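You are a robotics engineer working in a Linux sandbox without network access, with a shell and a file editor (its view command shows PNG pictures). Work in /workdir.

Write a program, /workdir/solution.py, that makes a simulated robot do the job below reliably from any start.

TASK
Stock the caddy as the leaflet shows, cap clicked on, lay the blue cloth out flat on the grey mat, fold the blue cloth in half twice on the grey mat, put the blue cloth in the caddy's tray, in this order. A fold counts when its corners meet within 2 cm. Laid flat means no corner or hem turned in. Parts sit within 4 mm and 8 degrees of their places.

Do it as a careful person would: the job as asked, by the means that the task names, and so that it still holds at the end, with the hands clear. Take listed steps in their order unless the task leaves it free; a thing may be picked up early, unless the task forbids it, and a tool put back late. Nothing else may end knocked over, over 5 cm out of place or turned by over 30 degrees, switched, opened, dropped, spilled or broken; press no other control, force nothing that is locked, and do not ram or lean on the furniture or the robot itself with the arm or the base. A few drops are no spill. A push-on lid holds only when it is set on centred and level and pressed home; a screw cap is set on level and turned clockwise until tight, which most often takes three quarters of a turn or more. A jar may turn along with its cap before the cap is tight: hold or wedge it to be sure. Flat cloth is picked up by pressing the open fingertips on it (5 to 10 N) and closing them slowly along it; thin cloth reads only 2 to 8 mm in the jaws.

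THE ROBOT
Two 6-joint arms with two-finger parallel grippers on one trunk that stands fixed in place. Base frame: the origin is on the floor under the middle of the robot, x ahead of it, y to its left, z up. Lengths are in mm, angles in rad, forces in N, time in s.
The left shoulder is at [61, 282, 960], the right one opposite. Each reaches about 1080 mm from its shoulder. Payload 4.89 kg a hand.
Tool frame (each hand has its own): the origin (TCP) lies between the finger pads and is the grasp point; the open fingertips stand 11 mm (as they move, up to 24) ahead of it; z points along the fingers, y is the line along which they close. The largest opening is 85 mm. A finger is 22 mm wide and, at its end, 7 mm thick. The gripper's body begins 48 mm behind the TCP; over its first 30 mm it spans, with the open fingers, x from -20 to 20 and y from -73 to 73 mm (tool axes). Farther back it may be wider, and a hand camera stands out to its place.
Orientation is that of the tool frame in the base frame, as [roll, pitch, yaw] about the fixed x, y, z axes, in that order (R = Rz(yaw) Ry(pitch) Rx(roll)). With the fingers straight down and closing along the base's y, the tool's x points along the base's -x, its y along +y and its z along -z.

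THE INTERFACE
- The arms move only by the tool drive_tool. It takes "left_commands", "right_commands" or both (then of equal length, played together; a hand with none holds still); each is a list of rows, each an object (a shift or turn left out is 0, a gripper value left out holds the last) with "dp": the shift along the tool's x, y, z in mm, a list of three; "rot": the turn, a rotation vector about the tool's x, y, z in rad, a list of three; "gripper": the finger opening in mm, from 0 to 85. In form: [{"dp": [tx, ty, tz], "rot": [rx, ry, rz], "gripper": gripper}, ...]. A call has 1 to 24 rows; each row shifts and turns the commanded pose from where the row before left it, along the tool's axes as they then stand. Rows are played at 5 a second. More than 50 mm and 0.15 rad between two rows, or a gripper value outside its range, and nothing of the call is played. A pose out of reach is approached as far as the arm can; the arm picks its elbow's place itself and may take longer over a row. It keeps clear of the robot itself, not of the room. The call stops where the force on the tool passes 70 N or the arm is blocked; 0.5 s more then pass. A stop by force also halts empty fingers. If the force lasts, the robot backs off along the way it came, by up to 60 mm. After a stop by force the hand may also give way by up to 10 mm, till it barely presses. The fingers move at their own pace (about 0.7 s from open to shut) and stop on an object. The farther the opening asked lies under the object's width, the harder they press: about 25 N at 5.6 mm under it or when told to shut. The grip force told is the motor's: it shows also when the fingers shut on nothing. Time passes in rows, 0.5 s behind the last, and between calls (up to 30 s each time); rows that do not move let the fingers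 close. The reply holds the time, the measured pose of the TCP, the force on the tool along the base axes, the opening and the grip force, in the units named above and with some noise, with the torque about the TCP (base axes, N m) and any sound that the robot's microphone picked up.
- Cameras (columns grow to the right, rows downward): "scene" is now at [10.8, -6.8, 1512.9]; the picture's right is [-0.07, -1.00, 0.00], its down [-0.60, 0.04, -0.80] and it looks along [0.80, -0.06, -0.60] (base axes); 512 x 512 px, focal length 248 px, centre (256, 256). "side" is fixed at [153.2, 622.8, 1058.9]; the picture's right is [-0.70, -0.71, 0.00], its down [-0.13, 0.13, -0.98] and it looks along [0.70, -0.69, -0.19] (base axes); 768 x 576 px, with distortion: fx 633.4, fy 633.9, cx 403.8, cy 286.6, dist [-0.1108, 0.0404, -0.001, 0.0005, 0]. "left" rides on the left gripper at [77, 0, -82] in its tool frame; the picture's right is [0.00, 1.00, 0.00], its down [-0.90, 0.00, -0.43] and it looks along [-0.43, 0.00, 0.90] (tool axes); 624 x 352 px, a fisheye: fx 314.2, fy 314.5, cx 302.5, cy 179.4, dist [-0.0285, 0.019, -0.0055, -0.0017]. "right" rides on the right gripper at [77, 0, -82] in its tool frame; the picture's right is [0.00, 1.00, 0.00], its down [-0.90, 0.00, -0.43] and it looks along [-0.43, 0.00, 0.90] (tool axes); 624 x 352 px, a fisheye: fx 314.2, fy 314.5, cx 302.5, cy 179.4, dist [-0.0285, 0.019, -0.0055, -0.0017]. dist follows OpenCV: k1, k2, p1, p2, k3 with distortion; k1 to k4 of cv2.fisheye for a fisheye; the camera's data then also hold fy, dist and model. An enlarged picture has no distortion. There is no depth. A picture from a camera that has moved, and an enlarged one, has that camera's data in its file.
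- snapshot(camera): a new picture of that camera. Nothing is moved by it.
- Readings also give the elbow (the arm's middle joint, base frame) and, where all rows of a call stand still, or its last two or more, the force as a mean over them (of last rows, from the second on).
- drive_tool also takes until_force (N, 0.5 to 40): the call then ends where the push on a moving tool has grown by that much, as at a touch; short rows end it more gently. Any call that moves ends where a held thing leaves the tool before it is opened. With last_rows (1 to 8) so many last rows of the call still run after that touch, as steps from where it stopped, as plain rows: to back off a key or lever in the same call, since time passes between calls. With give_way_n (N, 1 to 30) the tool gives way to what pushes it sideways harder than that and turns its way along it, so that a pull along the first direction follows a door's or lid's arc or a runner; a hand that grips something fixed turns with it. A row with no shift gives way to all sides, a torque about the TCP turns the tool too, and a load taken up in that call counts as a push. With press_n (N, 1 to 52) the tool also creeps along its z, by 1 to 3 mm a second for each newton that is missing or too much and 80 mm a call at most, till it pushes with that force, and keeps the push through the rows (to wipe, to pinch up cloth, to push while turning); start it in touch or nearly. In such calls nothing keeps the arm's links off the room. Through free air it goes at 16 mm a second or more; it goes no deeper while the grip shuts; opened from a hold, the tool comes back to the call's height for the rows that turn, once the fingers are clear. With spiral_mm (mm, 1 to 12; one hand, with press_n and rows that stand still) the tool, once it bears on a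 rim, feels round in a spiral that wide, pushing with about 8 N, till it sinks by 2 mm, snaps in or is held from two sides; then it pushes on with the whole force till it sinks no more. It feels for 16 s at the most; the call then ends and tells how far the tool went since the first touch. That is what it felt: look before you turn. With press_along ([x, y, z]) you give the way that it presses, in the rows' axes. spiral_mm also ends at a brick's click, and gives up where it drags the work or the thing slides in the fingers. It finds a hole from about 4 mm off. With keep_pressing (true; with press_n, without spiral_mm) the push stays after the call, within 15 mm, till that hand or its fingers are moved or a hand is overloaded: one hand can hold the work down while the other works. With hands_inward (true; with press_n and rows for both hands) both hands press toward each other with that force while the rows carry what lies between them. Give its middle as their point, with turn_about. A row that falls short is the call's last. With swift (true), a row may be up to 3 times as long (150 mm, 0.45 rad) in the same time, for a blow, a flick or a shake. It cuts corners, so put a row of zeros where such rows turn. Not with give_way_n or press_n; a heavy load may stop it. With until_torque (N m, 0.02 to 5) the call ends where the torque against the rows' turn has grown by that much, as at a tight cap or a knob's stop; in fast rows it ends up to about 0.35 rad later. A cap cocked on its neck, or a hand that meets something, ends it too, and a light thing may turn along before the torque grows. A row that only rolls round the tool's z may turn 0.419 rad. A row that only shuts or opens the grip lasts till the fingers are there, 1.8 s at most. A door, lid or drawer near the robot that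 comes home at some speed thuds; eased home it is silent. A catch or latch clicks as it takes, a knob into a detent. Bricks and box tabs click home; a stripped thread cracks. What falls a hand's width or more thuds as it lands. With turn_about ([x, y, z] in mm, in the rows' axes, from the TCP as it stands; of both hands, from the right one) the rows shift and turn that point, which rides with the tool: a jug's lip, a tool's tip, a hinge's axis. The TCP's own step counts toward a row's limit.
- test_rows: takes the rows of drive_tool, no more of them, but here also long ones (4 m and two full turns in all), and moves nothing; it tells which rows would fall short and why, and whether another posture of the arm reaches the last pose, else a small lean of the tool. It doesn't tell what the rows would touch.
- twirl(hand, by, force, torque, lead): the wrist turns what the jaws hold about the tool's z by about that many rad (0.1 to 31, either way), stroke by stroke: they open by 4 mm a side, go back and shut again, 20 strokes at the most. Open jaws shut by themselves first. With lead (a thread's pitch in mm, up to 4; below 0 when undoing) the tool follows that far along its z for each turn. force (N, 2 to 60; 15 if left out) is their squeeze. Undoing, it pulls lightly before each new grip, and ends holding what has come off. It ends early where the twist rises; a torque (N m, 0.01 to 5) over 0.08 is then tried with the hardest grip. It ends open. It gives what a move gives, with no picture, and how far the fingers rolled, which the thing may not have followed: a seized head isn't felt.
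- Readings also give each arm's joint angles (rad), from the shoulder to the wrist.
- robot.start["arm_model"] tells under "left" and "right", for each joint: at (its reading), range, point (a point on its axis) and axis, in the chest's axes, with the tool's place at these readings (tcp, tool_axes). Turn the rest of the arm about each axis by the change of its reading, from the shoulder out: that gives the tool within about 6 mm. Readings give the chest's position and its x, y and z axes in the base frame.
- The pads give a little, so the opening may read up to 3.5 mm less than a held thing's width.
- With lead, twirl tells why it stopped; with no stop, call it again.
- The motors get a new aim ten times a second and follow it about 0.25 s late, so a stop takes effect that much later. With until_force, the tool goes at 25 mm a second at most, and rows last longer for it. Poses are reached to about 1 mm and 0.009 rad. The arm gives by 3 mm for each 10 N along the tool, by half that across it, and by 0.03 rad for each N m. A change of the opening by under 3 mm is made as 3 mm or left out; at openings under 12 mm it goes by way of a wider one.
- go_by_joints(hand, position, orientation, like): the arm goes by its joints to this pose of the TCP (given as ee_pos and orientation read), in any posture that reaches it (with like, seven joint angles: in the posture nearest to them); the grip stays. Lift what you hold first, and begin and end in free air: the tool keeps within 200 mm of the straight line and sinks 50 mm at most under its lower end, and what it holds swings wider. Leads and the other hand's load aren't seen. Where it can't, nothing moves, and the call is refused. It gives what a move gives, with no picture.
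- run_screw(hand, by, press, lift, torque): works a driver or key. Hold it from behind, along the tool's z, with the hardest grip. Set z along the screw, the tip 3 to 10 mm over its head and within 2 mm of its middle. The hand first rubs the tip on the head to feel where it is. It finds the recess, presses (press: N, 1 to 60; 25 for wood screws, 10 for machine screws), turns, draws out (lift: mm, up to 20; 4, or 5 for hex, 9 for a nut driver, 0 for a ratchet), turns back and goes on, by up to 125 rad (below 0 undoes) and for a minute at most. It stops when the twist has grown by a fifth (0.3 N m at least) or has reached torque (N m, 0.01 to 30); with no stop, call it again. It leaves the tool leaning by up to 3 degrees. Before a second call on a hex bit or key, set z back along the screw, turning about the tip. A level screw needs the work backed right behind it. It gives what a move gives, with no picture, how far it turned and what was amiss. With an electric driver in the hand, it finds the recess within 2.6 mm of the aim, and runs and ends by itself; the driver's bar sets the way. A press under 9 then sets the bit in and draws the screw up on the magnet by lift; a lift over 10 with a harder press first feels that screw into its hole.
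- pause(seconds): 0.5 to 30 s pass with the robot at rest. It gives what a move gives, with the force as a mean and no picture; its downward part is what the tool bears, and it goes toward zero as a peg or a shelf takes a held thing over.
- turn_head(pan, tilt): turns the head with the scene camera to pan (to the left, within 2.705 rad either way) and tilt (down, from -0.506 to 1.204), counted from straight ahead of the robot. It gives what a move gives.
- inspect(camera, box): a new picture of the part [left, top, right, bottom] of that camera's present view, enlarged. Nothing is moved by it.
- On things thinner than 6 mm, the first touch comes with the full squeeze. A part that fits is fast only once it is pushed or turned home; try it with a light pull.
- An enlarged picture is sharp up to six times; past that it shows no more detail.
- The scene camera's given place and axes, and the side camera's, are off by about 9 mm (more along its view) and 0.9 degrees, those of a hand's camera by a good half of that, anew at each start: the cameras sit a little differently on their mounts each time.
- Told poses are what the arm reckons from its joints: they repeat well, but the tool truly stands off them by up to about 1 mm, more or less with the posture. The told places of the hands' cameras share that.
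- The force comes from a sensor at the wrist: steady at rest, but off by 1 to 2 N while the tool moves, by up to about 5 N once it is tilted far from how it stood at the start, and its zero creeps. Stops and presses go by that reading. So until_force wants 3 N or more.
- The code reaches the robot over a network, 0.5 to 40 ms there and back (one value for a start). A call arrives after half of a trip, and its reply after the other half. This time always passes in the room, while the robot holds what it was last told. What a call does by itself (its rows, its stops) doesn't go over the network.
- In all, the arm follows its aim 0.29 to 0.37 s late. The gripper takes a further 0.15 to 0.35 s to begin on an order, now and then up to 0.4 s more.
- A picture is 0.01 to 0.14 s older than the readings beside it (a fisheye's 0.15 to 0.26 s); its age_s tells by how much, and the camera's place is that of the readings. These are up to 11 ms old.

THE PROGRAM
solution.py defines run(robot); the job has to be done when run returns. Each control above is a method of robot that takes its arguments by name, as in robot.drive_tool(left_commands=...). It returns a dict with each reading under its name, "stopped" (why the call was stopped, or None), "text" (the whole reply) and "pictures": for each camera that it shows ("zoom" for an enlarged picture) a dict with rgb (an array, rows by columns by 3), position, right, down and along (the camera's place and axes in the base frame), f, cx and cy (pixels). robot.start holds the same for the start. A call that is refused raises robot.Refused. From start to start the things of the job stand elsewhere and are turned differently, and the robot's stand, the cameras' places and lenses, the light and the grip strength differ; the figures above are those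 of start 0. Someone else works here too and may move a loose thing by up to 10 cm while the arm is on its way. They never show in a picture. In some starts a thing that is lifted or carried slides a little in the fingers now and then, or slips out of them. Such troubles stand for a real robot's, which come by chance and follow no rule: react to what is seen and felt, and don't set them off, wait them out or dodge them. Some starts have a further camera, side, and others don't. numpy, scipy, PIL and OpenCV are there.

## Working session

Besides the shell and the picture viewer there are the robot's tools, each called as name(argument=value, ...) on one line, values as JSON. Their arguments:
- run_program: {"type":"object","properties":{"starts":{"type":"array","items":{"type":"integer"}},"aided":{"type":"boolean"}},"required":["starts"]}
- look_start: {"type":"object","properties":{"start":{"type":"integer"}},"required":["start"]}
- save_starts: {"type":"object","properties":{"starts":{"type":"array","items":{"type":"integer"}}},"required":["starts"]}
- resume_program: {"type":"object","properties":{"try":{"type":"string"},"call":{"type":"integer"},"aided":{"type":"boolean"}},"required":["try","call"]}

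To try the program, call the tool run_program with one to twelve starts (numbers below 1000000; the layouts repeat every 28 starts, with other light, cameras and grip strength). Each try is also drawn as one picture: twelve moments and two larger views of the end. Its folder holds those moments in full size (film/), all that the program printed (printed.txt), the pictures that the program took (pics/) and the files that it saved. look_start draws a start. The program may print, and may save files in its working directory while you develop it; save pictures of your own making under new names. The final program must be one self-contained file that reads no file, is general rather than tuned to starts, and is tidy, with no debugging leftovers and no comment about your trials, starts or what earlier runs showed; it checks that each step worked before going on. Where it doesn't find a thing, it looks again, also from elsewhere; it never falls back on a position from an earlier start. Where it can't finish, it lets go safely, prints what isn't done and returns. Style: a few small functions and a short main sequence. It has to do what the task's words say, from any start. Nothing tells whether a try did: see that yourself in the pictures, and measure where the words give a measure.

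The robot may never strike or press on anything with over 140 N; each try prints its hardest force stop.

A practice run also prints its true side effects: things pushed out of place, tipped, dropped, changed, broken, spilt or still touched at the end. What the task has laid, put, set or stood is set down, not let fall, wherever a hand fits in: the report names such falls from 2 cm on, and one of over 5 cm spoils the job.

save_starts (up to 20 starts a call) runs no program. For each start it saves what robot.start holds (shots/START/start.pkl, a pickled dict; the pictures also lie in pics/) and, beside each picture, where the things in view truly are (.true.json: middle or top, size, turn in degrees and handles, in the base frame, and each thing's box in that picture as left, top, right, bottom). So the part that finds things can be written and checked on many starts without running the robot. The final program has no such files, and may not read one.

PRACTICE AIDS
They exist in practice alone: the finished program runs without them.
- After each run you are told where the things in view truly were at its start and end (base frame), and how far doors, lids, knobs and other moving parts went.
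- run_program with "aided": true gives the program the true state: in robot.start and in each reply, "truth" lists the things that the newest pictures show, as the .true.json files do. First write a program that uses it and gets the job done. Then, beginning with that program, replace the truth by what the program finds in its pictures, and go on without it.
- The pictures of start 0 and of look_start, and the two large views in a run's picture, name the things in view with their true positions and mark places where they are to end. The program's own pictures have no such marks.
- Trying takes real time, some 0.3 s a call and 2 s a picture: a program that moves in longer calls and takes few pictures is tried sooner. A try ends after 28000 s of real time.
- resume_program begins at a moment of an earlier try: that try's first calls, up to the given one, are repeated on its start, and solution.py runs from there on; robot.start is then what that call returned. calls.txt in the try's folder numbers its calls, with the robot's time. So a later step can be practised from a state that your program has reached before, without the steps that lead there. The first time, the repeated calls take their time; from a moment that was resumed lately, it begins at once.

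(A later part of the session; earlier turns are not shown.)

```bash
cd /workdir; cat src/75_cloth.py src/78_flat.py src/80_fold.py
```

```text
# ---------------------------------------------------------------- handling the cloth

# A pinch is a point for the fingertips, a yaw and a sway (the level direction and angle by which the fingers
# are swung). The cloth's ridge between the jaws runs along heading(yaw).
Pinch = namedtuple("Pinch", "p yaw sway", defaults=[0 * UP])
OUTWARD = {hand: -SIDE[hand] * np.pi / 2 for hand in HANDS}     # yaws of hands side by side, with their cameras apart
LAYER = 1.05                                                    # the cloth's thickness


def tips_at(pinch, opening=0, lean=0.0, sway=0 * UP):
    R = turn(np.cross(pinch.sway + sway, UP)) @ facing_down(pinch.yaw, lean)
    return Pose(pinch.p + UP * (abs(R[2, :2]) @ [11, opening / 2 + 7]) - tip_ahead(opening) * R[:, 2], R)


def pinch_pose(room, hand, pinch, opening=30):
    """The hand's pose with its fingertips on the table at a pinch; None if that is out of reach or hemmed in."""
    for lean in (0, 0.1, -0.1, 0.2, -0.2, 0.3, -0.3):
        pose = tips_at(pinch._replace(p=at_height(pinch.p, room.level_at(pinch.p))), opening, lean)
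        if slack(hand, raised(pose, 70)) > 3:
            return pose if abs(pinch.yaw) < 2.65 and clearance(pose, opening, room.balls() + room.walls) > 3 else None
    return None


def carrying_pose(hand, pinch):
    """The hand's pose with its fingertips at a pinch in the air, leaning outward as far as the reach needs."""
    outward = unit(at_height(pinch.p - [60, 420 * SIDE[hand], 0], 0))
    poses = [tips_at(pinch, sway=lean * outward) for lean in np.arange(0, 1.0, 0.05)]
    return next((pose for pose in poses if slack(hand, pose) > 8), poses[-1])


def tip_of(rig, hand):
    pose = rig.pose(hand)
    return pose.p + tip_ahead(0) * pose.R[:, 2]


def span_of(rig):
    return np.linalg.norm((tip_of(rig, "left") - tip_of(rig, "right"))[:2])


def abreast(middle, angle, span):
    """Pinches for both hands, a span apart on a line turned from the y axis by an angle, their ridges along it."""
    return {hand: Pinch(middle + SIDE[hand] * span / 2 * heading(angle + np.pi / 2), OUTWARD[hand] + angle) for hand in HANDS}


def staggered(middle, angle, span, yaw):
    """The same places for hands that lean apart, so that one may stand close behind the other."""
    return {hand: Pinch(pinch.p, yaw, 0.4 * heading(OUTWARD[hand])) for hand, pinch in abreast(middle, angle, span).items()}


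def shift_row(rig, hand, shift, **more):
    return {"dp": (rig.pose(hand).R.T @ shift).tolist(), **more}


def lift(rig, hands, height, step=20):
    """Takes hands straight up, as far as they reach."""
    poses = {hand: raised(rig.pose(hand), height) for hand in hands}
    for hand, pose in poses.items():
        if slack(hand, pose) < 8:
            poses[hand] = carrying_pose(hand, Pinch(tip_of(rig, hand) + UP * height, yaw_of(pose.R)))
    return rig.follow(poses, step=step)


def hover(rig, room, pinches):
    """Brings the hands over their pinches; returns what each hand's camera sees round its pinch, or None."""
    poses = {hand: pinch_pose(room, hand, pinch) for hand, pinch in pinches.items()}
    if None in poses.values():
        return None
    ways = {hand: rig.over(hand, raised(pose, 70), room.level + HOVER) for hand, pose in poses.items()}
    rig.follow(*({hand: way[min(k, len(way) - 1)] for hand, way in ways.items()} for k in range(3)), grip=70, step=48)
    rig.drive({hand: [{}] for hand in pinches})
    return {hand: rig.look(hand, at=grid(pinch.p, 55, 55)) for hand, pinch in pinches.items()}


def touch_down(rig, room, pinches, opening, force):
    """Sets the fingertips on the cloth at pinches; tells whether they got there."""
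    poses = {hand: pinch_pose(room, hand, pinch, opening) for hand, pinch in pinches.items()}
    return (None not in poses.values()
            and rig.follow({hand: raised(pose, 45) for hand, pose in poses.items()}, grip=opening, exact=True)
            and rig.follow({hand: raised(pose, 6) for hand, pose in poses.items()}, step=12)
            and rig.drive({hand: [{}] * 9 for hand in poses}, press_n=force))


def holds_cloth(rig, *hands):
    return all(1.0 < rig.width(hand) < 16 for hand in hands) and "left the tool" not in str(rig.reading["stopped"])


def pinch_up(rig, room, pinches):
    """Presses the open fingertips on the cloth and closes them slowly, a second time where a hand has missed;
    tells whether all hold it."""
    hands = list(pinches)
    for opening in (30, 36):
        if not touch_down(rig, room, {hand: pinches[hand] for hand in hands}, opening, 7):
            return False
        rig.drive({hand: [{"gripper": float(g)} for g in (*range(opening - 6, 4, -6), 0, 0)] for hand in hands}, press_n=7)
        rig.drive({hand: [{}] * 6 for hand in hands}, press_n=2)
        trace("pinch", {hand: (rig.width(hand), rig.squeeze(hand)) for hand in hands})
        hands = [hand for hand in hands if not holds_cloth(rig, hand)]
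        if not hands:
            return True
    return False


def sweep(rig, *stops, step=20, **options):
    """Moves the pinching hands through stops, each a pinch for each hand; tells whether they still hold the cloth."""
    there = rig.follow(*({hand: carrying_pose(hand, pinch) for hand, pinch in stop.items()} for stop in stops),
                       step=step, **options)
    return there and holds_cloth(rig, *stops[0])


def laying_way(room, end, travel, length, brush=None):
    """The way of a held edge that wipes the hanging hem back, lays the cloth down and drags it on till over an end.
    The hem is wiped over the table's edge, or else brushed along the top for a given way."""
    if brush is None:
        back = next(back for back in range(0, 900, 4) if within(room.table, end - travel * back) < -40)
        wipe = (back, length + 15), (back, length - 35)
    else:
        wipe = (length + brush, length + 10), (length, length - 16)
    return [at_height(end - travel * back, room.level + height) for back, height in (*wipe, (30, 36), (0, 26))]


def landing(end, outward):
    """The way down from over an end, backward, so that the flap outside the jaws is brushed outward."""
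    return [end - outward * back - UP * down for back, down in ((1, 8), (14, 22))]


def lift_off(rig, room, hands):
    lift(rig, hands, 45, step=15)
    lift(rig, hands, max(5, room.level + HOVER - min(rig.pose(hand).p[2] for hand in hands)), step=30)


def release(rig, room, hands, drag=0 * UP):
    """Opens the hands pressed on the cloth, which smooths out their pinches, drags it taut and takes them up."""
    rig.drive({hand: [{}] * 7 for hand in hands}, press_n=5)
    rig.drive({hand: [shift_row(rig, hand, drag / 9, gripper=opening) for opening in (10, 14, 18, 22, 26, 30, 34, 34, 34)] + [{}] * 2
               for hand in hands}, press_n=5)
    lift_off(rig, room, hands)


def give_up(rig, room, hands):
    """Lets down on the mat whatever of the cloth the hands still hold."""
    holders = [hand for hand in hands if 1.0 < rig.width(hand) < 16]
    trace("pinch", "give up", holders)
    if holders and max(tip_of(rig, hand)[2] for hand in holders) > room.level + 60:
        rest(rig, *(hand for hand in hands if hand not in holders))
        room.cloth = placed(room.mat, (-30, 30, 0))
        way = laying_way(room, room.cloth - [0, 110, 0], -heading(np.pi / 2), 300, 0)
        offsets = {hand: at_height(tip_of(rig, hand) - np.mean([tip_of(rig, h) for h in holders], 0), 0) for hand in holders}
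        sweep(rig, *({hand: Pinch(p + offsets[hand], yaw_of(rig.pose(hand).R), 0.4 * heading(OUTWARD[hand])) for hand in holders}
                     for p in way))
    if holders:
        release(rig, room, holders)
    lift_off(rig, room, [hand for hand in hands if rig.pose(hand).p[2] < room.level + HOVER - 10] or hands)
# ---------------------------------------------------------------- laying the cloth flat

def shift_of(view, corner):
    """How far a corner of the cloth lies from where it was seen, by a close view; None if it is no longer there."""
    outline = cloth_outline(view, corner.p, 60)
    if outline is None:
        return None
    near = outline[np.linalg.norm(outline - corner.p, axis=1) < 25]
    depth = (near - corner.p) @ corner.inward
    trace("corner", corner.p[:2], len(near) and near[np.argmin(depth)] - corner.p)
    if not len(near) or depth.min() < -20:
        return None
    return near[depth < depth.min() + 1].mean(0) - corner.p


def pinch_corners(rig, room, corners, pinches):
    """Pinches the cloth with both hands, if a close look shows that the corners next to them have not moved."""
    views = hover(rig, room, pinches)
    shifts = {hand: views and shift_of(views[hand], corner) for hand, corner in corners.items()}
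    if any(shift is None for shift in shifts.values()):
        return False
    return pinch_up(rig, room, {hand: pinch._replace(p=pinch.p + np.clip(shifts.get(hand, 0), -4, 4)) for hand, pinch in pinches.items()})


def hem_grips(outline, reach=130):
    """The outline's tips, the likeliest true corner first, each with a point further along its edge."""
    hull, middle = cv2.convexHull(outline[:, :2].astype(np.float32)), outline.mean(0)
    grips = []
    for tip in corners_of(outline, 2.6):
        for way in (1, -1):
            ring = np.roll(outline, -tip.index, 0)[::way]
            k = np.argmax(np.linalg.norm(ring - tip.p, axis=1) > reach)
            if 8 < k < len(ring) - 9:
                inward = np.cross(UP, way * unit(ring[k + 8] - ring[k - 8]))
                fault = 40 * tip.angle - np.linalg.norm(tip.p - middle) + np.mean([within(hull, p) for p in ring[:k + 8]])
                grips.append((fault, tip, ring[k] + 12 * inward, way))
    return [grip[1:] for grip in sorted(grips, key=lambda grip: grip[0])]


def open_out(rig, room, outline):
    """Lifts the cloth by a corner and by one of its hems, so that the other hem hangs free, and lays it down with
    that hem on the far side. Returns where the corner was laid, or None."""
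    for tip, edge, way in hem_grips(outline):
        corner = tip.p + 28 * tip.inward
        left, right = sorted((corner, edge), key=lambda p: -p[1])
        hand = "left" if corner is left else "right"
        angle, span = angle_of(left - right) - np.pi / 2, np.linalg.norm(left - right)
        pinches = staggered((left + right) / 2, angle, span, -OUTWARD[hand])
        if all(pinch_pose(room, *item) for item in pinches.items()) and \
                all(np.linalg.norm(tip.p - p) > 45 for p in room.tried):
            break
    else:
        room.tried = []
        return None
    room.tried.append(tip.p)
    if pinch_corners(rig, room, {hand: tip}, pinches):
        swing, span = room.mat.angle - SIDE[hand] * 1.45 - angle, span_of(rig)
        travel = turn(UP * swing) @ np.cross(way * unit(edge - corner), UP)
        outward = turn(UP * swing) @ -tip.inward
        room.cloth = placed(room.mat, (-60, 10, 0))
        stops = laying_way(room, room.cloth + [25, 0, 0] + 140 * travel, travel, CLOTH_SIDE - 20, 50)
        start = at_height((left + right) / 2, room.level + 300)

        def hold(p, t=1.0):
            return staggered(p, angle + t * swing, span, t * swing - OUTWARD[hand])
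        if lift(rig, HANDS, 200) and \
                sweep(rig, *(hold(start + t * (stops[0] + UP * 25 - start), t) for t in np.linspace(0, 1, 7)[1:])) and \
                sweep(rig, *map(hold, stops + landing(stops[-1], outward))):
            room.tried, laid = [], tip_of(rig, hand)
            release(rig, room, HANDS)
            return at_height(laid, room.level) + 28 * outward
    return give_up(rig, room, HANDS)


def stretch(rig, most):
    """Draws the hands apart till the hem is taut between them."""
    way = unit(tip_of(rig, "left") - tip_of(rig, "right")) * (most - span_of(rig)) / 2
    rig.follow({hand: Pose(rig.pose(hand).p + SIDE[hand] * way, rig.pose(hand).R) for hand in HANDS}, step=1.5, until_force=3)
    trace("stretch", span_of(rig), most)


def hem_pinch(outline, corner, way, hand):
    """The pinch just inside a hem, next to the corner at which the hem begins (way 1) or ends (way -1)."""
    ring = np.roll(outline, -corner.index, 0)[::way]
    along = way * unit(ring[28] - ring[6])
    return Pinch(ring[9] + V["inset"] * np.cross(UP, along), OUTWARD[hand] + wrap(angle_of(along) - OUTWARD[hand], np.pi))


def spread(rig, room, outline, a, b):
    """Lifts the cloth by the corners of a hem and lays it out on the mat, that hem leading."""
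    away = b.p[1] > a.p[1]
    ends = dict(zip(HANDS[::-1] if away else HANDS, ((a, 1), (b, -1))))
    pinches = {hand: hem_pinch(outline, *end, hand) for hand, end in ends.items()}
    if pinch_corners(rig, room, {hand: end[0] for hand, end in ends.items()}, pinches):
        travel = heading(room.mat.angle) * (1 if away else -1)
        room.cloth, length = placed(room.mat, (-38, 25, 0)), CLOTH_SIDE - 40
        way = laying_way(room, room.cloth + travel * (CLOTH_SIDE / 2 - 48), travel, length, None if away else 25)
        if lift(rig, HANDS, 150) and sweep(rig, abreast(at_height(room.cloth, way[0][2] + 30), room.mat.angle, span_of(rig))):
            stretch(rig, CLOTH_SIDE - 28)
            if sweep(rig, *(abreast(p, room.mat.angle, span_of(rig) - 2) for p in way + landing(way[-1], travel))):
                return release(rig, room, HANDS, 38 * travel)
    give_up(rig, room, HANDS)


def stroke(rig, room, corner, inward, depth):
    """Smooths out a corner that is turned in on top, by a stroke of the shut fingertips."""
    pinch = Pinch(corner + (1.5 * depth + 8) * inward, wrap(angle_of(inward) + np.pi / 2, np.pi))
    hand = "left" if corner[1] > room.cloth[1] else "right"
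    trace("iron", hand, corner[:2], depth)
    rest(rig, *(other for other in HANDS if other != hand))
    if hover(rig, room, {hand: pinch}) and touch_down(rig, room, {hand: pinch}, 0, 3):
        count = int(depth / 2.5 + 2)
        rig.drive({hand: [shift_row(rig, hand, -(1.3 * depth + 6) * inward / count)] * count + [{}]}, press_n=3)
    lift_off(rig, room, [hand])


def on_mat(room, points, margin=3):
    return abs((points - room.mat.centre) @ turn(UP * room.mat.angle))[:, :2].max() < MAT_SIDE / 2 - margin


def outer_hem(outline, quad, way):
    """The corners of an open cloth's hem that lies farthest from the robot (way 1) or nearest to it (way -1)."""
    k = np.argmax(way * (quad + np.roll(quad, -1, 0))[:, 0])
    hem = quad[k], quad[(k + 1) % 4]
    corners = []
    for p, other in (hem, hem[::-1]):
        inward = unit(quad.mean(0) - p)
        index = np.argmin((outline - p) @ unit(inward - 0.3 * unit(other - p)))
        corners.append(Corner(outline[index], inward, np.pi / 2, index))
    return corners


def lay_flat(rig, room):
    """Works on the cloth till it lies open and square on the mat, with no corner turned in; returns its corners."""
    stroked, laid, way = 0, None, 1
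    for _ in range(V.get("rounds", 14)):
        outline = see_cloth(rig, room)
        quad, strays = quad_of(outline)
        area, sides = area_of(outline) / CLOTH_SIDE ** 2, sides_of(quad) / CLOTH_SIDE
        trace("state", area, sides_of(quad), strays)
        squared = abs(wrap(angle_of(quad[1] - quad[0]) - room.mat.angle, np.pi / 2)) < 0.3
        in_place = area > 0.92 and sides.min() > 0.96 and squared and on_mat(room, quad)
        hem = outer_hem(outline, quad, way) if area > 0.8 else laid is not None and free_hem(outline, laid)
        if in_place and strays.max() < 7:
            return quad
        if in_place and stroked < 1:
            for p, depth in zip(quad[strays >= 7], strays[strays >= 7]):
                stroke(rig, room, p, unit(quad.mean(0) - p), depth)
            stroked += 1
        elif hem:
            spread(rig, room, outline, *hem)
            stroked, laid, way = 0, None, np.sign(hem[0].p[1] - hem[1].p[1])
        else:
            stroked, laid = 0, open_out(rig, room, outline)
    raise Trouble("the cloth doesn't lie flat")
# ---------------------------------------------------------------- folding the cloth

def middles_of(quad, direction):
    """The middles of a four-sided figure's sides, counterclockwise from the one farthest in a direction."""
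    middles = (quad + np.roll(quad, -1, 0)) / 2
    return np.roll(middles, -np.argmax(middles @ heading(direction)), 0)


def slip_off(rig, room, hands, travel, lip):
    """Lets go of a crease: the jaws open ahead, and the rear finger brushes the pinched lip over."""
    shifts = [3 * travel, 6 * travel, 0 * UP, 0 * UP] + [lip / 3 * travel + dz * UP for dz in (0, 2, 6)]
    rig.drive({hand: [shift_row(rig, hand, shift, gripper=26 if k else 14) for k, shift in enumerate(shifts)] for hand in hands})
    lift_off(rig, room, hands)


def fold_once(rig, room, quad):
    """Lifts the middle line till the halves hang, and lays them down with the crease leading."""
    _, left, _, right = middles_of(quad, room.mat.angle)
    pinches = abreast((left + right) / 2, angle_of(left - right) - np.pi / 2, np.linalg.norm(left - right) - 32)
    views = hover(rig, room, pinches)
    if views and still_there(views, quad) and pinch_up(rig, room, pinches):
        span, travel, length = span_of(rig), heading(room.mat.angle), CLOTH_SIDE / 2 - 15
        room.cloth = placed(room.mat, (-95, 10, 0))
        way = laying_way(room, room.cloth + travel * (length - CLOTH_SIDE / 4), travel, length)
        way.append(way[-1] + 6 * travel - 17 * UP)
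        if lift(rig, HANDS, length + 20, step=12) and sweep(rig, *(abreast(p, room.mat.angle, span) for p in way), step=12):
            return slip_off(rig, room, HANDS, travel, 15)
    give_up(rig, room, HANDS)


def still_there(views, quad):
    return True


def pinch_edge(rig, room, hand, edge, inward, layers):
    """Takes up all layers at an edge of the cloth: one finger holds them down while the other, tilted down to the
    mat, pushes the edge to it. Tells whether a look shows no layer left on the mat."""
    gather, opening = 29, 38
    for tilt in np.array([1.0, 1.25, 1.0]) * V["tilt"] * layers * LAYER / (gather + 7):
        pinch = Pinch(edge + (gather - opening / 2) * inward, wrap(angle_of(inward) - np.pi / 2, np.pi), tilt * inward)
        if not (hover(rig, room, {hand: pinch}) and touch_down(rig, room, {hand: pinch}, opening, V["press"])):
            break
        rows = [row for g in np.linspace(opening, 0, 8)[1:-1]
                for row in ({"gripper": float(g)}, shift_row(rig, hand, inward * opening / 14))]
        rig.drive({hand: rows}, press_n=V["press"])
        rig.drive({hand: [{"gripper": 0}] + [{}] * 5}, press_n=2)
        held = rig.pose(hand)
        rig.move(hand, raised(held, 35), step=10, exact=True)
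        bare = edge + grid(0 * UP, (3, 12), 1.5) @ turn(UP * angle_of(inward)).T + 7 * inward
        left = np.mean(painted("blue", rig.look(hand).sample(bare)) > 0.5)
        trace("pinch", "edge", tilt, rig.width(hand), rig.squeeze(hand), left)
        if holds_cloth(rig, hand) and left < 0.5:
            return True
        rig.move(hand, raised(held, 2), step=10)
        release(rig, room, [hand], -14 * inward)
    return False


def fold_again(rig, room, quad):
    """Takes the strip by the middle of its right end and turns that half over like a page."""
    start, _, end, _ = middles_of(quad, room.mat.angle - np.pi / 2)
    travel = unit(end - start)
    if pinch_edge(rig, room, "left", start, travel, 2):
        start, end = start + 27 * travel, end - 25 * travel
        room.cloth = end - travel * 50
        arc = [Pinch(start + t * (end - start) + UP * (100 * np.sin(np.pi * t) + 7 * t), angle_of(travel) - np.pi / 2, -0.5 * t * travel)
               for t in np.linspace(0.2, 1, 9)]
        if sweep(rig, *({"left": pinch} for pinch in arc), step=13):
            rig.grip(["left"], 16)
            there = rig.pose("left")
            rig.move("left", *(Pose(there.p + ahead * travel + up * UP, there.R) for ahead, up in ((25, 10), (40, 50))), step=8)
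            return lift_off(rig, room, ["left"])
    give_up(rig, room, ["left"])


def folded_to(rig, room, length, width):
    """The cloth's corners if it lies on the mat as a neat rectangle of this size, else None."""
    outline = see_cloth(rig, room)
    quad, strays = quad_of(outline)
    sides = np.sort(sides_of(quad))
    trace("gaps", area_of(outline) / length / width, sides_of(quad), strays)
    neat = abs(sides - [width, width, length, length]).max() < 24 and strays.max() < 20
    return quad if neat and on_mat(room, quad) else None


def fold_cloth(rig, room):
    """Lays the cloth flat and folds it twice; after a bad fold it begins again. Returns the packet's corners."""
    for _ in range(2):
        fold_once(rig, room, lay_flat(rig, room))
        quad = folded_to(rig, room, CLOTH_SIDE, CLOTH_SIDE / 2)
        if quad is not None:
            fold_again(rig, room, quad)
            quad = folded_to(rig, room, CLOTH_SIDE / 2, CLOTH_SIDE / 2)
        if quad is not None:
            return quad
    raise Trouble("the cloth is not folded")


def put_in_tray(rig, room, quad):
    """Draws the packet by its crease over the tray's wall, so that its loose hems always trail."""
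    edge, _, back, _ = middles_of(quad, room.mat.angle - np.pi / 2)
    if pinch_edge(rig, room, "right", edge, unit(back - edge), 4):
        way = [Pinch(placed(room.caddy, (-5, y, z)), room.caddy.angle) for y, z in ((170, 55), (60, 60), (-20, 40), (-52, FLOOR + 9))]
        if sweep(rig, *({"right": pinch} for pinch in way), step=10):
            room.cloth = room.caddy.centre
            rig.look("scene", at=grid(room.cloth, 150, 150))
            return slip_off(rig, room, ["right"], heading(room.caddy.angle - np.pi / 2), 14)
    give_up(rig, room, ["right"])
```

resume_program(try="032_start5", call=45, aided=true)

```text
start 5: the program ran to its end; ended at 229 s after 66 calls; force stops 0; side effects: none; picture: runs/037_start5/film.png
truly, at the start (base frame, mm): screen cleaner middle [871.0, 349.0, 786.0], turned -117.0 degrees; dust blower middle [857.0, 277.0, 796.0], turned -107.0 degrees; lens brush middle [900.0, 216.0, 787.0], turned -90.0 degrees; swab tube middle [1006.0, 361.0, 781.0], turned -85.0 degrees; sprayer cap middle [865.0, 166.0, 753.0], turned -99.0 degrees; blue cloth middle [756.0, 256.0, 757.0], its own corners [[801.0, 354.0, 741.0], [755.0, 279.0, 741.0], [644.0, 172.0, 741.0], [820.0, 243.0, 741.0]], 21% lying open; grey mat top [825.0, -50.0, 740.0], turned -90.0 degrees; caddy's tray top [775.0, -372.0, 744.0], turned -90.0 degrees; screen care caddy middle [800.0, -372.0, 753.0], turned -90.0 degrees
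truly, at the end (base frame, mm): screen cleaner middle [871.0, 349.0, 786.0], turned -117.0 degrees; dust blower middle [857.0, 277.0, 796.0], turned -107.0 degrees; lens brush middle [900.0, 216.0, 787.0], turned -90.0 degrees; swab tube middle [1006.0, 361.0, 781.0], turned -85.0 degrees; sprayer cap middle [865.0, 166.0, 753.0], turned -99.0 degrees; blue cloth middle [727.0, -55.0, 749.0], its own corners [[819.0, -193.0, 759.0], [729.0, -67.0, 746.0], [797.0, 120.0, 741.0], [741.0, -51.0, 741.0]], 38% lying open; grey mat top [825.0, -50.0, 740.0], turned -90.0 degrees; caddy's tray top [775.0, -372.0, 744.0], turned -90.0 degrees; screen care caddy middle [800.0, -372.0, 753.0], turned -90.0 degrees; leaflet middle [1108.0, -27.0, 873.0], turned -95.0 degrees
the cloth doesn't lie flat
```

```bash
cd /workdir; cat src/00_head.py src/10_geometry.py src/20_rig.py src/50_room.py src/70_seecloth.py
```

```text
import copy
from collections import namedtuple

import cv2
import numpy as np
from scipy import ndimage
from scipy.optimize import least_squares
from scipy.spatial.transform import Rotation

MAT_SIDE = 400.0
# ---------------------------------------------------------------- geometry

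UP = np.array([0.0, 0.0, 1.0])
Pose = namedtuple("Pose", "p R")
Place = namedtuple("Place", "centre angle")     # a point on the table and a heading


def unit(v):
    v = np.asarray(v, float)
    return v / np.linalg.norm(v, axis=-1, keepdims=True)


def heading(angle):
    return np.array([np.cos(angle), np.sin(angle), 0.0])


def angle_of(v):
    return float(np.arctan2(v[1], v[0]))


def wrap(angle, period=2 * np.pi):
    return (angle + period / 2) % period - period / 2


def turn(vector):
    return Rotation.from_rotvec(vector).as_matrix()


def at_height(p, z):
    return np.array([p[0], p[1], z], float)


def placed(place, local):
    """Points given in a place's own frame, in the base frame."""
    return place.centre + np.asarray(local, float) @ turn(UP * place.angle).T


def facing_down(yaw, lean=0.0):
    """Tool axes with the fingers down. At yaw 0 they close along y and the camera looks ahead;
    lean swings the fingers about their closing line, away from the camera."""
    return turn(UP * yaw) @ turn([0, np.pi - lean, 0])


def tipped(R, angle, toward):
    """Tool axes R with the fingers swung toward a level direction."""
    return turn(angle * np.cross(toward, UP)) @ R


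def grid(centre, half, step):
    """Level points round a centre; rows run along x, columns along y."""
    dx, dy = np.meshgrid(*(np.arange(-h, h + step / 2, step) for h in np.broadcast_to(half, 2)), indexing="ij")
    return centre + np.stack([dx, dy, 0 * dx], -1)


# ---------------------------------------------------------------- pictures

class View:
    """A picture and its camera, corrected by `mount` (shift and turn in the camera's own axes) and colour gains."""

    def __init__(self, data, mount, gains=1.0):
        self.data = data
        self.rgb = (np.asarray(data["rgb"]) * gains).astype(np.float32)
        self.told = Rotation.from_matrix(np.column_stack([data[k] for k in ("right", "down", "along")])).as_matrix()
        self.seat(mount)

    def seat(self, mount):
        self.position = np.asarray(self.data["position"], float) + self.told @ mount[:3]
        self.axes = self.told @ turn(mount[3:])

    def project(self, points):
        d = self.data
        x, y, z = np.moveaxis((np.asarray(points) - self.position) @ self.axes, -1, 0)
        if d.get("model") == "fisheye":
            r = np.hypot(x, y) + 1e-9
            a = np.minimum(np.arctan2(r, z), 1.6)
            scale = a * np.polyval([*d["dist"][::-1], 1.0], a * a) / r
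        else:
            scale = 1 / np.maximum(z, 1e-3)
        return np.stack([d["cx"] + d["f"] * scale * x, d["cy"] + d.get("fy", d["f"]) * scale * y], -1) - 0.5

    def sample(self, points, image=None):
        """The picture's values at points in space; NaN outside it."""
        image = self.rgb if image is None else image
        uv = np.clip(self.project(points), -9, 9999).astype(np.float32)
        count = uv.size // 2
        flat = np.resize(uv.reshape(-1, 2), (-(-count // 1024), 1024, 2))
        values = cv2.remap(image, flat, None, cv2.INTER_LINEAR, borderValue=(np.nan,) * 4)
        return values.reshape(-1, *image.shape[2:])[:count].reshape(uv.shape[:-1] + image.shape[2:])

    def onto(self, points, z):
        """Where the sight lines through points meet the level z."""
        rays = np.asarray(points) - self.position
        return self.position + rays * ((z - self.position[2]) / rays[..., 2])[..., None]

    def pixel_size(self, points):
        return np.linalg.norm(np.asarray(points) - self.position, axis=-1) / self.data["f"]


def largest(mask):
    count, labels, stats, _ = cv2.connectedComponentsWithStats(mask.astype(np.uint8), connectivity=4)
    return labels == 1 + np.argmax(stats[1:, cv2.CC_STAT_AREA]) if count > 1 else np.zeros_like(mask, bool)


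def opened(mask, size):
    disc = cv2.getStructuringElement(cv2.MORPH_ELLIPSE, (size, size))
    return cv2.morphologyEx(mask.astype(np.uint8), cv2.MORPH_OPEN, disc) > 0
# ---------------------------------------------------------------- the robot

HANDS = ("left", "right")
SIDE = {"left": 1.0, "right": -1.0}


class Trouble(Exception):
    """A step has failed for good."""


def tip_ahead(opening):
    """How far the fingertips stand ahead of the TCP."""
    return 11 + 13 * (1 - (opening / 85.0) ** 2.6)


def yaw_of(R):
    return wrap(angle_of(R[:, 1]) - np.pi / 2)


def raised(pose, dz):
    return Pose(pose.p + UP * dz, pose.R)


def between(a, b, t):
    """A pose on the way from a to b; the wrist never turns through its half-turn stop."""
    yaw_a, yaw_b = yaw_of(a.R), yaw_of(b.R)
    A, B = turn(-UP * yaw_a) @ a.R, turn(-UP * yaw_b) @ b.R
    swing = Rotation.from_matrix(A.T @ B).as_rotvec()
    return Pose(a.p + t * (b.p - a.p), turn(UP * (yaw_a + t * (yaw_b - yaw_a))) @ A @ turn(t * swing))


def row_between(a, b):
    return {"dp": (a.R.T @ (b.p - a.p)).tolist(), "rot": Rotation.from_matrix(a.R.T @ b.R).as_rotvec().tolist()}


def slack(hand, pose):
    """How much reach the arm has to spare at a pose, in mm."""
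    fingers = pose.R[:, 2]
    wrist = pose.p - 242 * fingers - [60, 420 * SIDE[hand], 960]
    swing = angle_of(wrist) + SIDE[hand] * np.arcsin(min(1, 127 / np.hypot(*wrist[:2])))
    normal = heading(swing + np.pi / 2)
    joint = wrist - 100 * unit(np.cross(fingers, normal))
    return 803 - np.linalg.norm(joint - normal * (joint @ normal))


def rest_pose(hand):
    return Pose(np.array([600.0, 480 * SIDE[hand], 1100]), facing_down(0))


class Rig:
    """The robot, its latest readings and the seats of its cameras."""

    def __init__(self, robot):
        self.robot = robot
        self.reading = robot.start
        self.sounds = ""
        self.lenses = dict(robot.start["pictures"])
        self.seen_from = {hand: self.pose(hand) for hand in HANDS}
        self.mounts = {camera: np.zeros(6) for camera in ("scene", *HANDS)}
        self.gains = dict.fromkeys(self.mounts, 1.0)

    def pose(self, hand):
        return Pose(np.array(self.reading[hand + "_ee_pos"], float),
                    Rotation.from_euler("xyz", self.reading[hand + "_orientation"]).as_matrix())

    def width(self, hand):
        return self.reading[hand + "_gripper_width"]

    def squeeze(self, hand):
        return self.reading[hand + "_grasp_force"]

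    def heard_click(self):
        return any(word in self.sounds for word in ("snap", "click"))

    def drive(self, rows, **options):
        """Plays rows, given for each hand; tells whether they ran to their end."""
        for k in range(0, len(next(iter(rows.values()))), 24):
            commands = {hand + "_commands": rows[hand][k:k + 24] for hand in rows}
            self.reading = self.robot.drive_tool(**commands, **options)
            self.sounds += str(self.reading.get("heard", ""))
            if self.reading["stopped"]:
                return False
        return True

    def follow(self, *goals, step=40.0, grip=None, exact=False, **options):
        """Moves through goals, each a pose for one or both hands; tells whether the last was reached."""
        now = {hand: self.pose(hand) for hand in goals[0]}
        rows = {hand: [] for hand in now}
        for goal in goals:
            count = 1
            for hand, pose in goal.items():
                angle = 20 * np.linalg.norm(row_between(now[hand], between(now[hand], pose, 0.05))["rot"])
                count = max(count, np.linalg.norm(pose.p - now[hand].p) / step, angle / 0.13)
            for hand, pose in goal.items():
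                way = [between(now[hand], pose, t) for t in np.linspace(0, 1, int(np.ceil(count)) + 1)]
                rows[hand] += [row_between(a, b) for a, b in zip(way, way[1:])]
            now = goal
        for hand in rows:
            rows[hand] += [{}] * (3 if exact else 0)
            if grip is not None:
                rows[hand][0]["gripper"] = float(grip)
        if not self.drive(rows, **options):
            return False
        left = {hand: [row_between(self.pose(hand), pose), {}, {}] for hand, pose in now.items()}
        error = max(max(np.linalg.norm(row["dp"]), 100 * np.linalg.norm(row["rot"])) for row, _, _ in left.values())
        return error < 8 and (not exact or error < 0.5 or self.drive(left))

    def move(self, hand, *poses, **options):
        return self.follow(*({hand: pose} for pose in poses), **options)

    def grip(self, hands, opening):
        return self.drive({hand: [{"gripper": float(opening)}, {}] for hand in hands})

    def over(self, hand, pose, level):
        """The way to a pose: up to a level, across, and down."""
        now = self.pose(hand)
        return [Pose(at_height(now.p, max(level, now.p[2])), now.R)][:int(now.p[2] < level - 5)] + \
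               [Pose(at_height(pose.p, max(level, pose.p[2])), pose.R), pose][:1 + int(pose.p[2] < level - 5)]

    def turn_head(self, pan, tilt):
        self.reading = self.robot.turn_head(pan=float(pan), tilt=float(tilt))
        self.look("scene")

    def lens(self, camera):
        """The camera as it stands now, with its last picture."""
        data = dict(self.lenses[camera])
        if camera in HANDS:
            then, now = self.seen_from[camera], self.pose(camera)
            R = now.R @ then.R.T
            data.update({key: R @ data[key] for key in ("right", "down", "along")})
            data["position"] = now.p + R @ (np.asarray(data["position"]) - then.p)
        return View(data, self.mounts[camera], self.gains[camera])

    def look(self, camera, at=None):
        """A new picture; enlarged on the points `at`, if they are given."""
        if at is None:
            data = self.lenses[camera] = self.robot.snapshot(camera=camera)["pictures"][camera]
            if camera in HANDS:
                self.seen_from[camera] = self.pose(camera)
        else:
            lens = self.lens(camera)
            uv = lens.project(np.reshape(at, (-1, 3)))
            size = np.array(lens.rgb.shape[1::-1])
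            low = np.clip(uv.min(0), 0, size - 60)
            box = np.r_[low, np.clip(uv.max(0), low + 60, size)]
            data = self.robot.inspect(camera=camera, box=[int(v) for v in box])["pictures"]["zoom"]
        return View(data, self.mounts[camera], self.gains[camera])
# ---------------------------------------------------------------- what is on the table

HOVER = 150.0                                   # TCP over the table, with the fingers clear of all parts


class Room:
    def __init__(self, mat, table):
        self.mat, self.table = mat, table
        self.level = mat.centre[2]
        self.caddy = None
        self.cloth = mat.centre                 # where the cloth was last seen or put
        self.tried = []                         # tips of the cloth that were of no use
        self.lies = {}                          # where each loose part was last seen or put
        self.seated = []
        self.walls, self.heap = [], []          # balls for the leaflet, and for the cloth

    def home(self, part):
        """Where a part belongs."""
        return Lie(placed(self.caddy, at_height(SOCKETS[part.socket], FLOOR + CAP_SEAT * (part is CAP))), UP)

    def balls(self, but=None, paint=None):
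        """The parts and the sockets as balls; with a paint, only the pieces that have it."""
        lies = {**self.lies, **{part: self.home(part) for part in self.seated}}
        balls = [ball for part, lie in lies.items() if part is not but for ball in part.balls(lie, paint)]
        if paint in ("white", None):
            balls += [(*placed(self.caddy, at - UP * r), r) for at, (_, r) in zip(SOCKETS, SOCKET_RADII)]
        if paint is None:
            balls += [(*placed(self.caddy, top - UP * 4), 4) for top, _ in OUTLINE]
        return balls

    def level_at(self, p):
        """The height of what lies under a point: the table, or the caddy's floor."""
        x, y, _ = (p - self.caddy.centre) @ turn(UP * self.caddy.angle)
        return self.level + FLOOR * bool(-108 < x < 158 and abs(y) < 108)


def rest(rig, *hands):
    """Takes hands up and out of the head's view."""
    ways = {hand: rig.over(hand, rest_pose(hand), 940) for hand in hands
            if np.linalg.norm(rig.pose(hand).p - rest_pose(hand).p) > 20}
    for hand, way in ways.items():
        rig.move(hand, *way, step=48)


def camera_over(hand, target, height, yaws):
    """A pose in reach from which the hand's camera sees a point in the middle of its picture."""
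    poses = []
    for lean in (0.0, 0.2, 0.4, 0.6):
        for yaw in yaws:
            R = facing_down(yaw, lean)
            sight = R @ unit([-0.3, 0, 1])
            poses.append(Pose(target + sight * height / sight[2] - R @ [77, 0, -82], R))
    return next((pose for pose in poses if slack(hand, pose) > 0 and pose.p[0] > 450), None)


def sightings(rig, room, first=None):
    """Yields views of the table, each with the middle and reach of the patch that it shows:
    from the head, and then from the hands."""
    patches = [room.mat.centre + [40, dy, 0] for dy in (400, 0, -400, 800, -800)]
    patches = [patch for patch in patches if within(room.table, patch) > 80]
    if first is not None:
        patches.sort(key=lambda patch: np.linalg.norm(patch - first))
    rest(rig, *HANDS)
    for patch in patches:
        yield rig.look("scene", at=grid(patch + UP * 20, 270, 270)), patch, 270
    for patch in patches:
        hand = "left" if patch[1] > 0 else "right"
        for yaw in (0.0, -SIDE[hand]):
            pose = camera_over(hand, patch, 400, [yaw])
            if pose and rig.move(hand, *rig.over(hand, pose, room.level + 250), grip=85, exact=True):
                yield rig.look(hand), patch, 270
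        rest(rig, hand)


def note_clutter(room, view, patch, reach):
    """Notes the cloth, and the foot of the standing leaflet, as things to keep clear of."""
    points = grid(patch + [60, 0, 0], (reach + 60, reach), 6)
    rgb = view.sample(points)
    on_mat = abs((points - room.mat.centre) @ turn(UP * room.mat.angle))[..., :2].max(-1) < MAT_SIDE / 2 + 8
    pale = ndimage.binary_closing((painted("white", rgb) > 0.3) & ~on_mat, iterations=2)
    pale = ndimage.binary_opening(pale, np.ones((25, 6)))
    foot = pale & ~np.roll(pale, 1, 0) & (np.linalg.norm(points - room.caddy.centre, axis=-1) > 210)
    heap = view.onto(points[opened(painted("blue", rgb) > 0.5, 3)][::3], room.level + 22)
    room.heap = [b for b in room.heap if abs(b[1] - patch[1]) > reach] + [np.r_[p, 10] for p in heap]
    room.walls = [b for b in room.walls if abs(b[1] - patch[1]) > reach] + \
                 [np.r_[p + UP * z, 4] for p in points[foot][::2] for z in range(10, 270, 30)]


def spot(room, part, view, near, reach, lying=False, needed=0.4):
    """Looks for a loose part in one view and notes it; tells how well it fits there, or 0."""
    view = only_table(view, room.table, room.level, room.balls(but=part, paint=part.body))
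    near = at_height(near, room.level_at(near))
    lie, score = find_standing(part, view, near, reach)
    if lying and score < 0.55:
        fallen, fit = find_lying(part, view, near, reach)
        lie, score = (fallen, fit) if fit > score + 0.15 else (lie, score)
    trace("spot", part.name, lie, score)
    if score > needed:
        room.lies[part] = lie
    return score * (score > needed)


def survey(rig, room):
    """Looks over the table till all loose parts are found; the clearest sight of each counts."""
    fits = {part: 0.4 for part in SEARCH_ORDER if part not in room.seated}
    room.lies.clear()
    for view, patch, reach in sightings(rig, room):
        from_head = view.position[0] < 300
        if from_head:
            note_clutter(room, view, patch, reach)
        for part, fit in fits.items():
            if fit < 0.55:
                fits[part] = spot(room, part, view, patch, reach, lying=True, needed=fit) or fit
        if min(fits.values()) > (0.55 if from_head else 0.4):
            return


def survey_caddy(rig, room):
    first = room.caddy.centre if room.caddy else room.mat.centre - [0, 400, 0]
    for view, patch, reach in sightings(rig, room, first):
        caddy, score = find_caddy(view, patch, reach)
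        trace("caddy", caddy, score)
        if score > 0.6:
            room.caddy = caddy
            return
    raise Trouble("the caddy is not found")


def touch_table(rig, hand, spot):
    """The table's height, felt with the shut fingertips."""
    start = Pose(spot + UP * (tip_ahead(0) + 45), facing_down(0))
    rig.move(hand, *rig.over(hand, start, spot[2] + 220), grip=0)
    for depth, step in ((100, 5), (8, 1)):
        rig.move(hand, raised(rig.pose(hand), -depth), step=step, until_force=4)
        if not rig.reading["stopped"]:
            raise Trouble("the table is not felt")
        level = rig.pose(hand).p[2] - tip_ahead(0) + 0.3 * max(0, rig.reading[hand + "_wrist_force"][2])
        rig.move(hand, raised(rig.pose(hand), 4))
    return level


def get_bearings(rig):
    """Finds the mat and the table's height, and by them how the three cameras truly sit."""
    rest(rig, *HANDS)
    for pan, tilt in ((-0.05, 0.72), (0.3, 0.6), (-0.4, 0.6), (0, 0.95)):
        rig.turn_head(pan, tilt)
        mat = guess_mat(rig.lens("scene"))
        if mat is not None:
            break
    else:
        raise Trouble("the mat is not found")
    overview = rig.look("scene", at=grid(mat.centre, 270, 270))
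    _, mat, _ = calibrate([overview], mat, [100, 100, 50, 0.3], (3, 0.005))
    mat = Place(at_height(mat.centre, touch_table(rig, "right", placed(mat, (-80, -60, 0)))), mat.angle)
    found = []
    for hand in ("right", "left"):
        views, s = [], SIDE[hand]
        for dx, dy, height, yaw in ((-90, 0, 290, 0), (-150, -120, 165, 1.57), (-150, 160, 165, -1.57),
                                    (30, 150, 165, -2.6), (40, 140, 165, 0)):
            pose = Pose(placed(mat, (dx, s * dy, height)), facing_down(s * yaw))
            if slack(hand, pose) > 0 and rig.move(hand, *rig.over(hand, pose, mat.centre[2] + HOVER), grip=85, exact=True):
                views.append(rig.look(hand))
        rest(rig, hand)
        rig.mounts[hand], place, support = calibrate(views, mat, [50, 50, 0.3, 0.1], (5, 0.009))
        trace("calib", hand, rig.mounts[hand], place, support)
        if support < 100:
            raise Trouble("the mat's edges are not seen")
        found.append(place)
        rig.gains[hand] = white_balance(views[0], place)
    mat = Place(at_height(np.mean([place.centre for place in found], 0), mat.centre[2]),
                np.mean([place.angle for place in found]))
    rig.mounts["scene"], _, _ = calibrate([overview], mat, [0.3, 0.3, 0.3, 0.001], (9, 0.016))
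    rig.gains["scene"] = white_balance(overview, mat)
    return Room(mat, find_table(rig.lens("scene"), mat.centre[2]))
# ---------------------------------------------------------------- seeing the cloth

CLOTH_SIDE = 295.0
Corner = namedtuple("Corner", "p inward angle index")


def cloth_outline(view, centre, reach):
    """The cloth's outline on the table, counterclockwise, as points 2 mm apart; None if it doesn't show."""
    points = grid(centre + UP * 2, reach, 1.0)
    mask = ~opened(~largest(opened(painted("blue", view.sample(points)) > 0.5, 3)), 7)
    if mask.sum() < 400:
        return None
    ring = max(cv2.findContours(mask.astype(np.uint8), cv2.RETR_EXTERNAL, cv2.CHAIN_APPROX_NONE)[0], key=len)[:, 0]
    ring = ndimage.gaussian_filter1d(points[ring[:, 1], ring[:, 0]], 1.5, axis=0, mode="wrap") - UP * 2
    ring = ring[::1 if area_of(ring) > 0 else -1]
    run = np.r_[0, np.cumsum(np.linalg.norm(np.diff(ring, axis=0), axis=1))]
    return np.column_stack([np.interp(np.arange(0, run[-1], 2.0), run, values) for values in ring.T])


def area_of(outline):
    return np.cross(outline, np.roll(outline, -1, 0))[:, 2].sum() / 2


def corners_of(outline, widest=2.2, arm=14):
    """The places where an outline turns sharply outward."""
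    before, after = (unit(np.roll(outline, k, 0) - outline + 1e-9) for k in (arm, -arm))
    angles = np.arctan2(np.cross(after, before)[:, 2], np.sum(after * before, 1)) % (2 * np.pi)
    sharp = (angles == ndimage.minimum_filter1d(angles, 2 * arm + 1, mode="wrap")) & (angles < widest)
    return [Corner(outline[i], unit(before[i] + after[i]), angles[i], i) for i in np.flatnonzero(sharp)]


def see_cloth(rig, room, hands=HANDS):
    """The cloth's whole outline, seen from the head with the free hands out of the way."""
    def look_at(centre):
        rest(rig, *hands)
        outline = cloth_outline(rig.look("scene", at=grid(centre, 270, 270)), centre, 270)
        if outline is not None:
            room.cloth = at_height((outline.min(0) + outline.max(0)) / 2, room.level)
        return outline if outline is not None and abs(outline - centre).max() < 262 else None

    for _ in range(2):
        outline = look_at(room.cloth)
        if outline is not None:
            return outline
    for view, patch, reach in sightings(rig, room, room.cloth):
        outline = cloth_outline(view, patch, reach)
        if outline is not None:
            look_at(outline.mean(0))
            outline = look_at(room.cloth)
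        if outline is not None:
            return outline
    raise Trouble("the cloth is not found")


def free_hem(outline, corner):
    """The two corners, counterclockwise, that have a whole hem between them, one of them near a point; or None."""
    best, least = None, 75.0
    corners = corners_of(outline, 2.45)
    for a in corners:
        for b in corners:
            length, off = np.linalg.norm(b.p - a.p), min(np.linalg.norm(c.p - corner) for c in (a, b))
            if 0.75 < length / CLOTH_SIDE < 1.08 and abs(b.p[1] - a.p[1]) > 0.7 * length and off < 45:
                between_them = np.roll(outline, -a.index, 0)[:(b.index - a.index) % len(outline)]
                bulge = np.cross(between_them - a.p, unit(b.p - a.p))[:, 2]
                fault = max(bulge.max(), -0.5 * bulge.min()) + 0.3 * abs(length - CLOTH_SIDE) + \
                    25 * (abs(a.angle - np.pi / 2) + abs(b.angle - np.pi / 2))
                trace("hem", a.p[:2], b.p[:2], length, a.angle, b.angle, bulge.min(), bulge.max(), fault)
                if fault < least:
                    best, least = (a, b), fault
    return best


def quad_of(outline):
    """The four-sided figure that fits an outline: its corners, counterclockwise, and for each
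    how far the outline strays from it there."""
    box = cv2.boxPoints(cv2.minAreaRect(outline[:, :2].astype(np.float32)))
    quad = np.array([at_height(p, outline[0, 2]) for p in box])
    quad = quad[::1 if area_of(quad) > 0 else -1]
    for _ in range(2):
        hems = unit(np.roll(quad, -1, 0) - quad)
        depth = np.cross(hems[:, None], outline - quad[:, None])[..., 2]
        nearest = np.argmin(depth, 0)
        lines = [cv2.fitLine(outline[nearest == k, :2].astype(np.float32), cv2.DIST_L1, 0, 0.01, 0.01)[:, 0]
                 if np.sum(nearest == k) > 9 else np.r_[hems[k, :2], quad[k, :2]] for k in range(4)]
        for k, (a, b) in enumerate(zip(np.roll(lines, 1, 0), lines)):
            quad[k, :2] = a[2:] + a[:2] * np.linalg.lstsq(np.c_[a[:2], -b[:2]], b[2:] - a[2:], rcond=None)[0][0]
    distances = np.linalg.norm(outline - quad[:, None], axis=-1)
    strays = [max(distances[k].min(), abs(depth.min(0))[np.argmin(distances, 0) == k].max(initial=0)) for k in range(4)]
    return quad, np.array(strays)


def sides_of(quad):
    return np.linalg.norm(np.roll(quad, -1, 0) - quad, axis=1)
```

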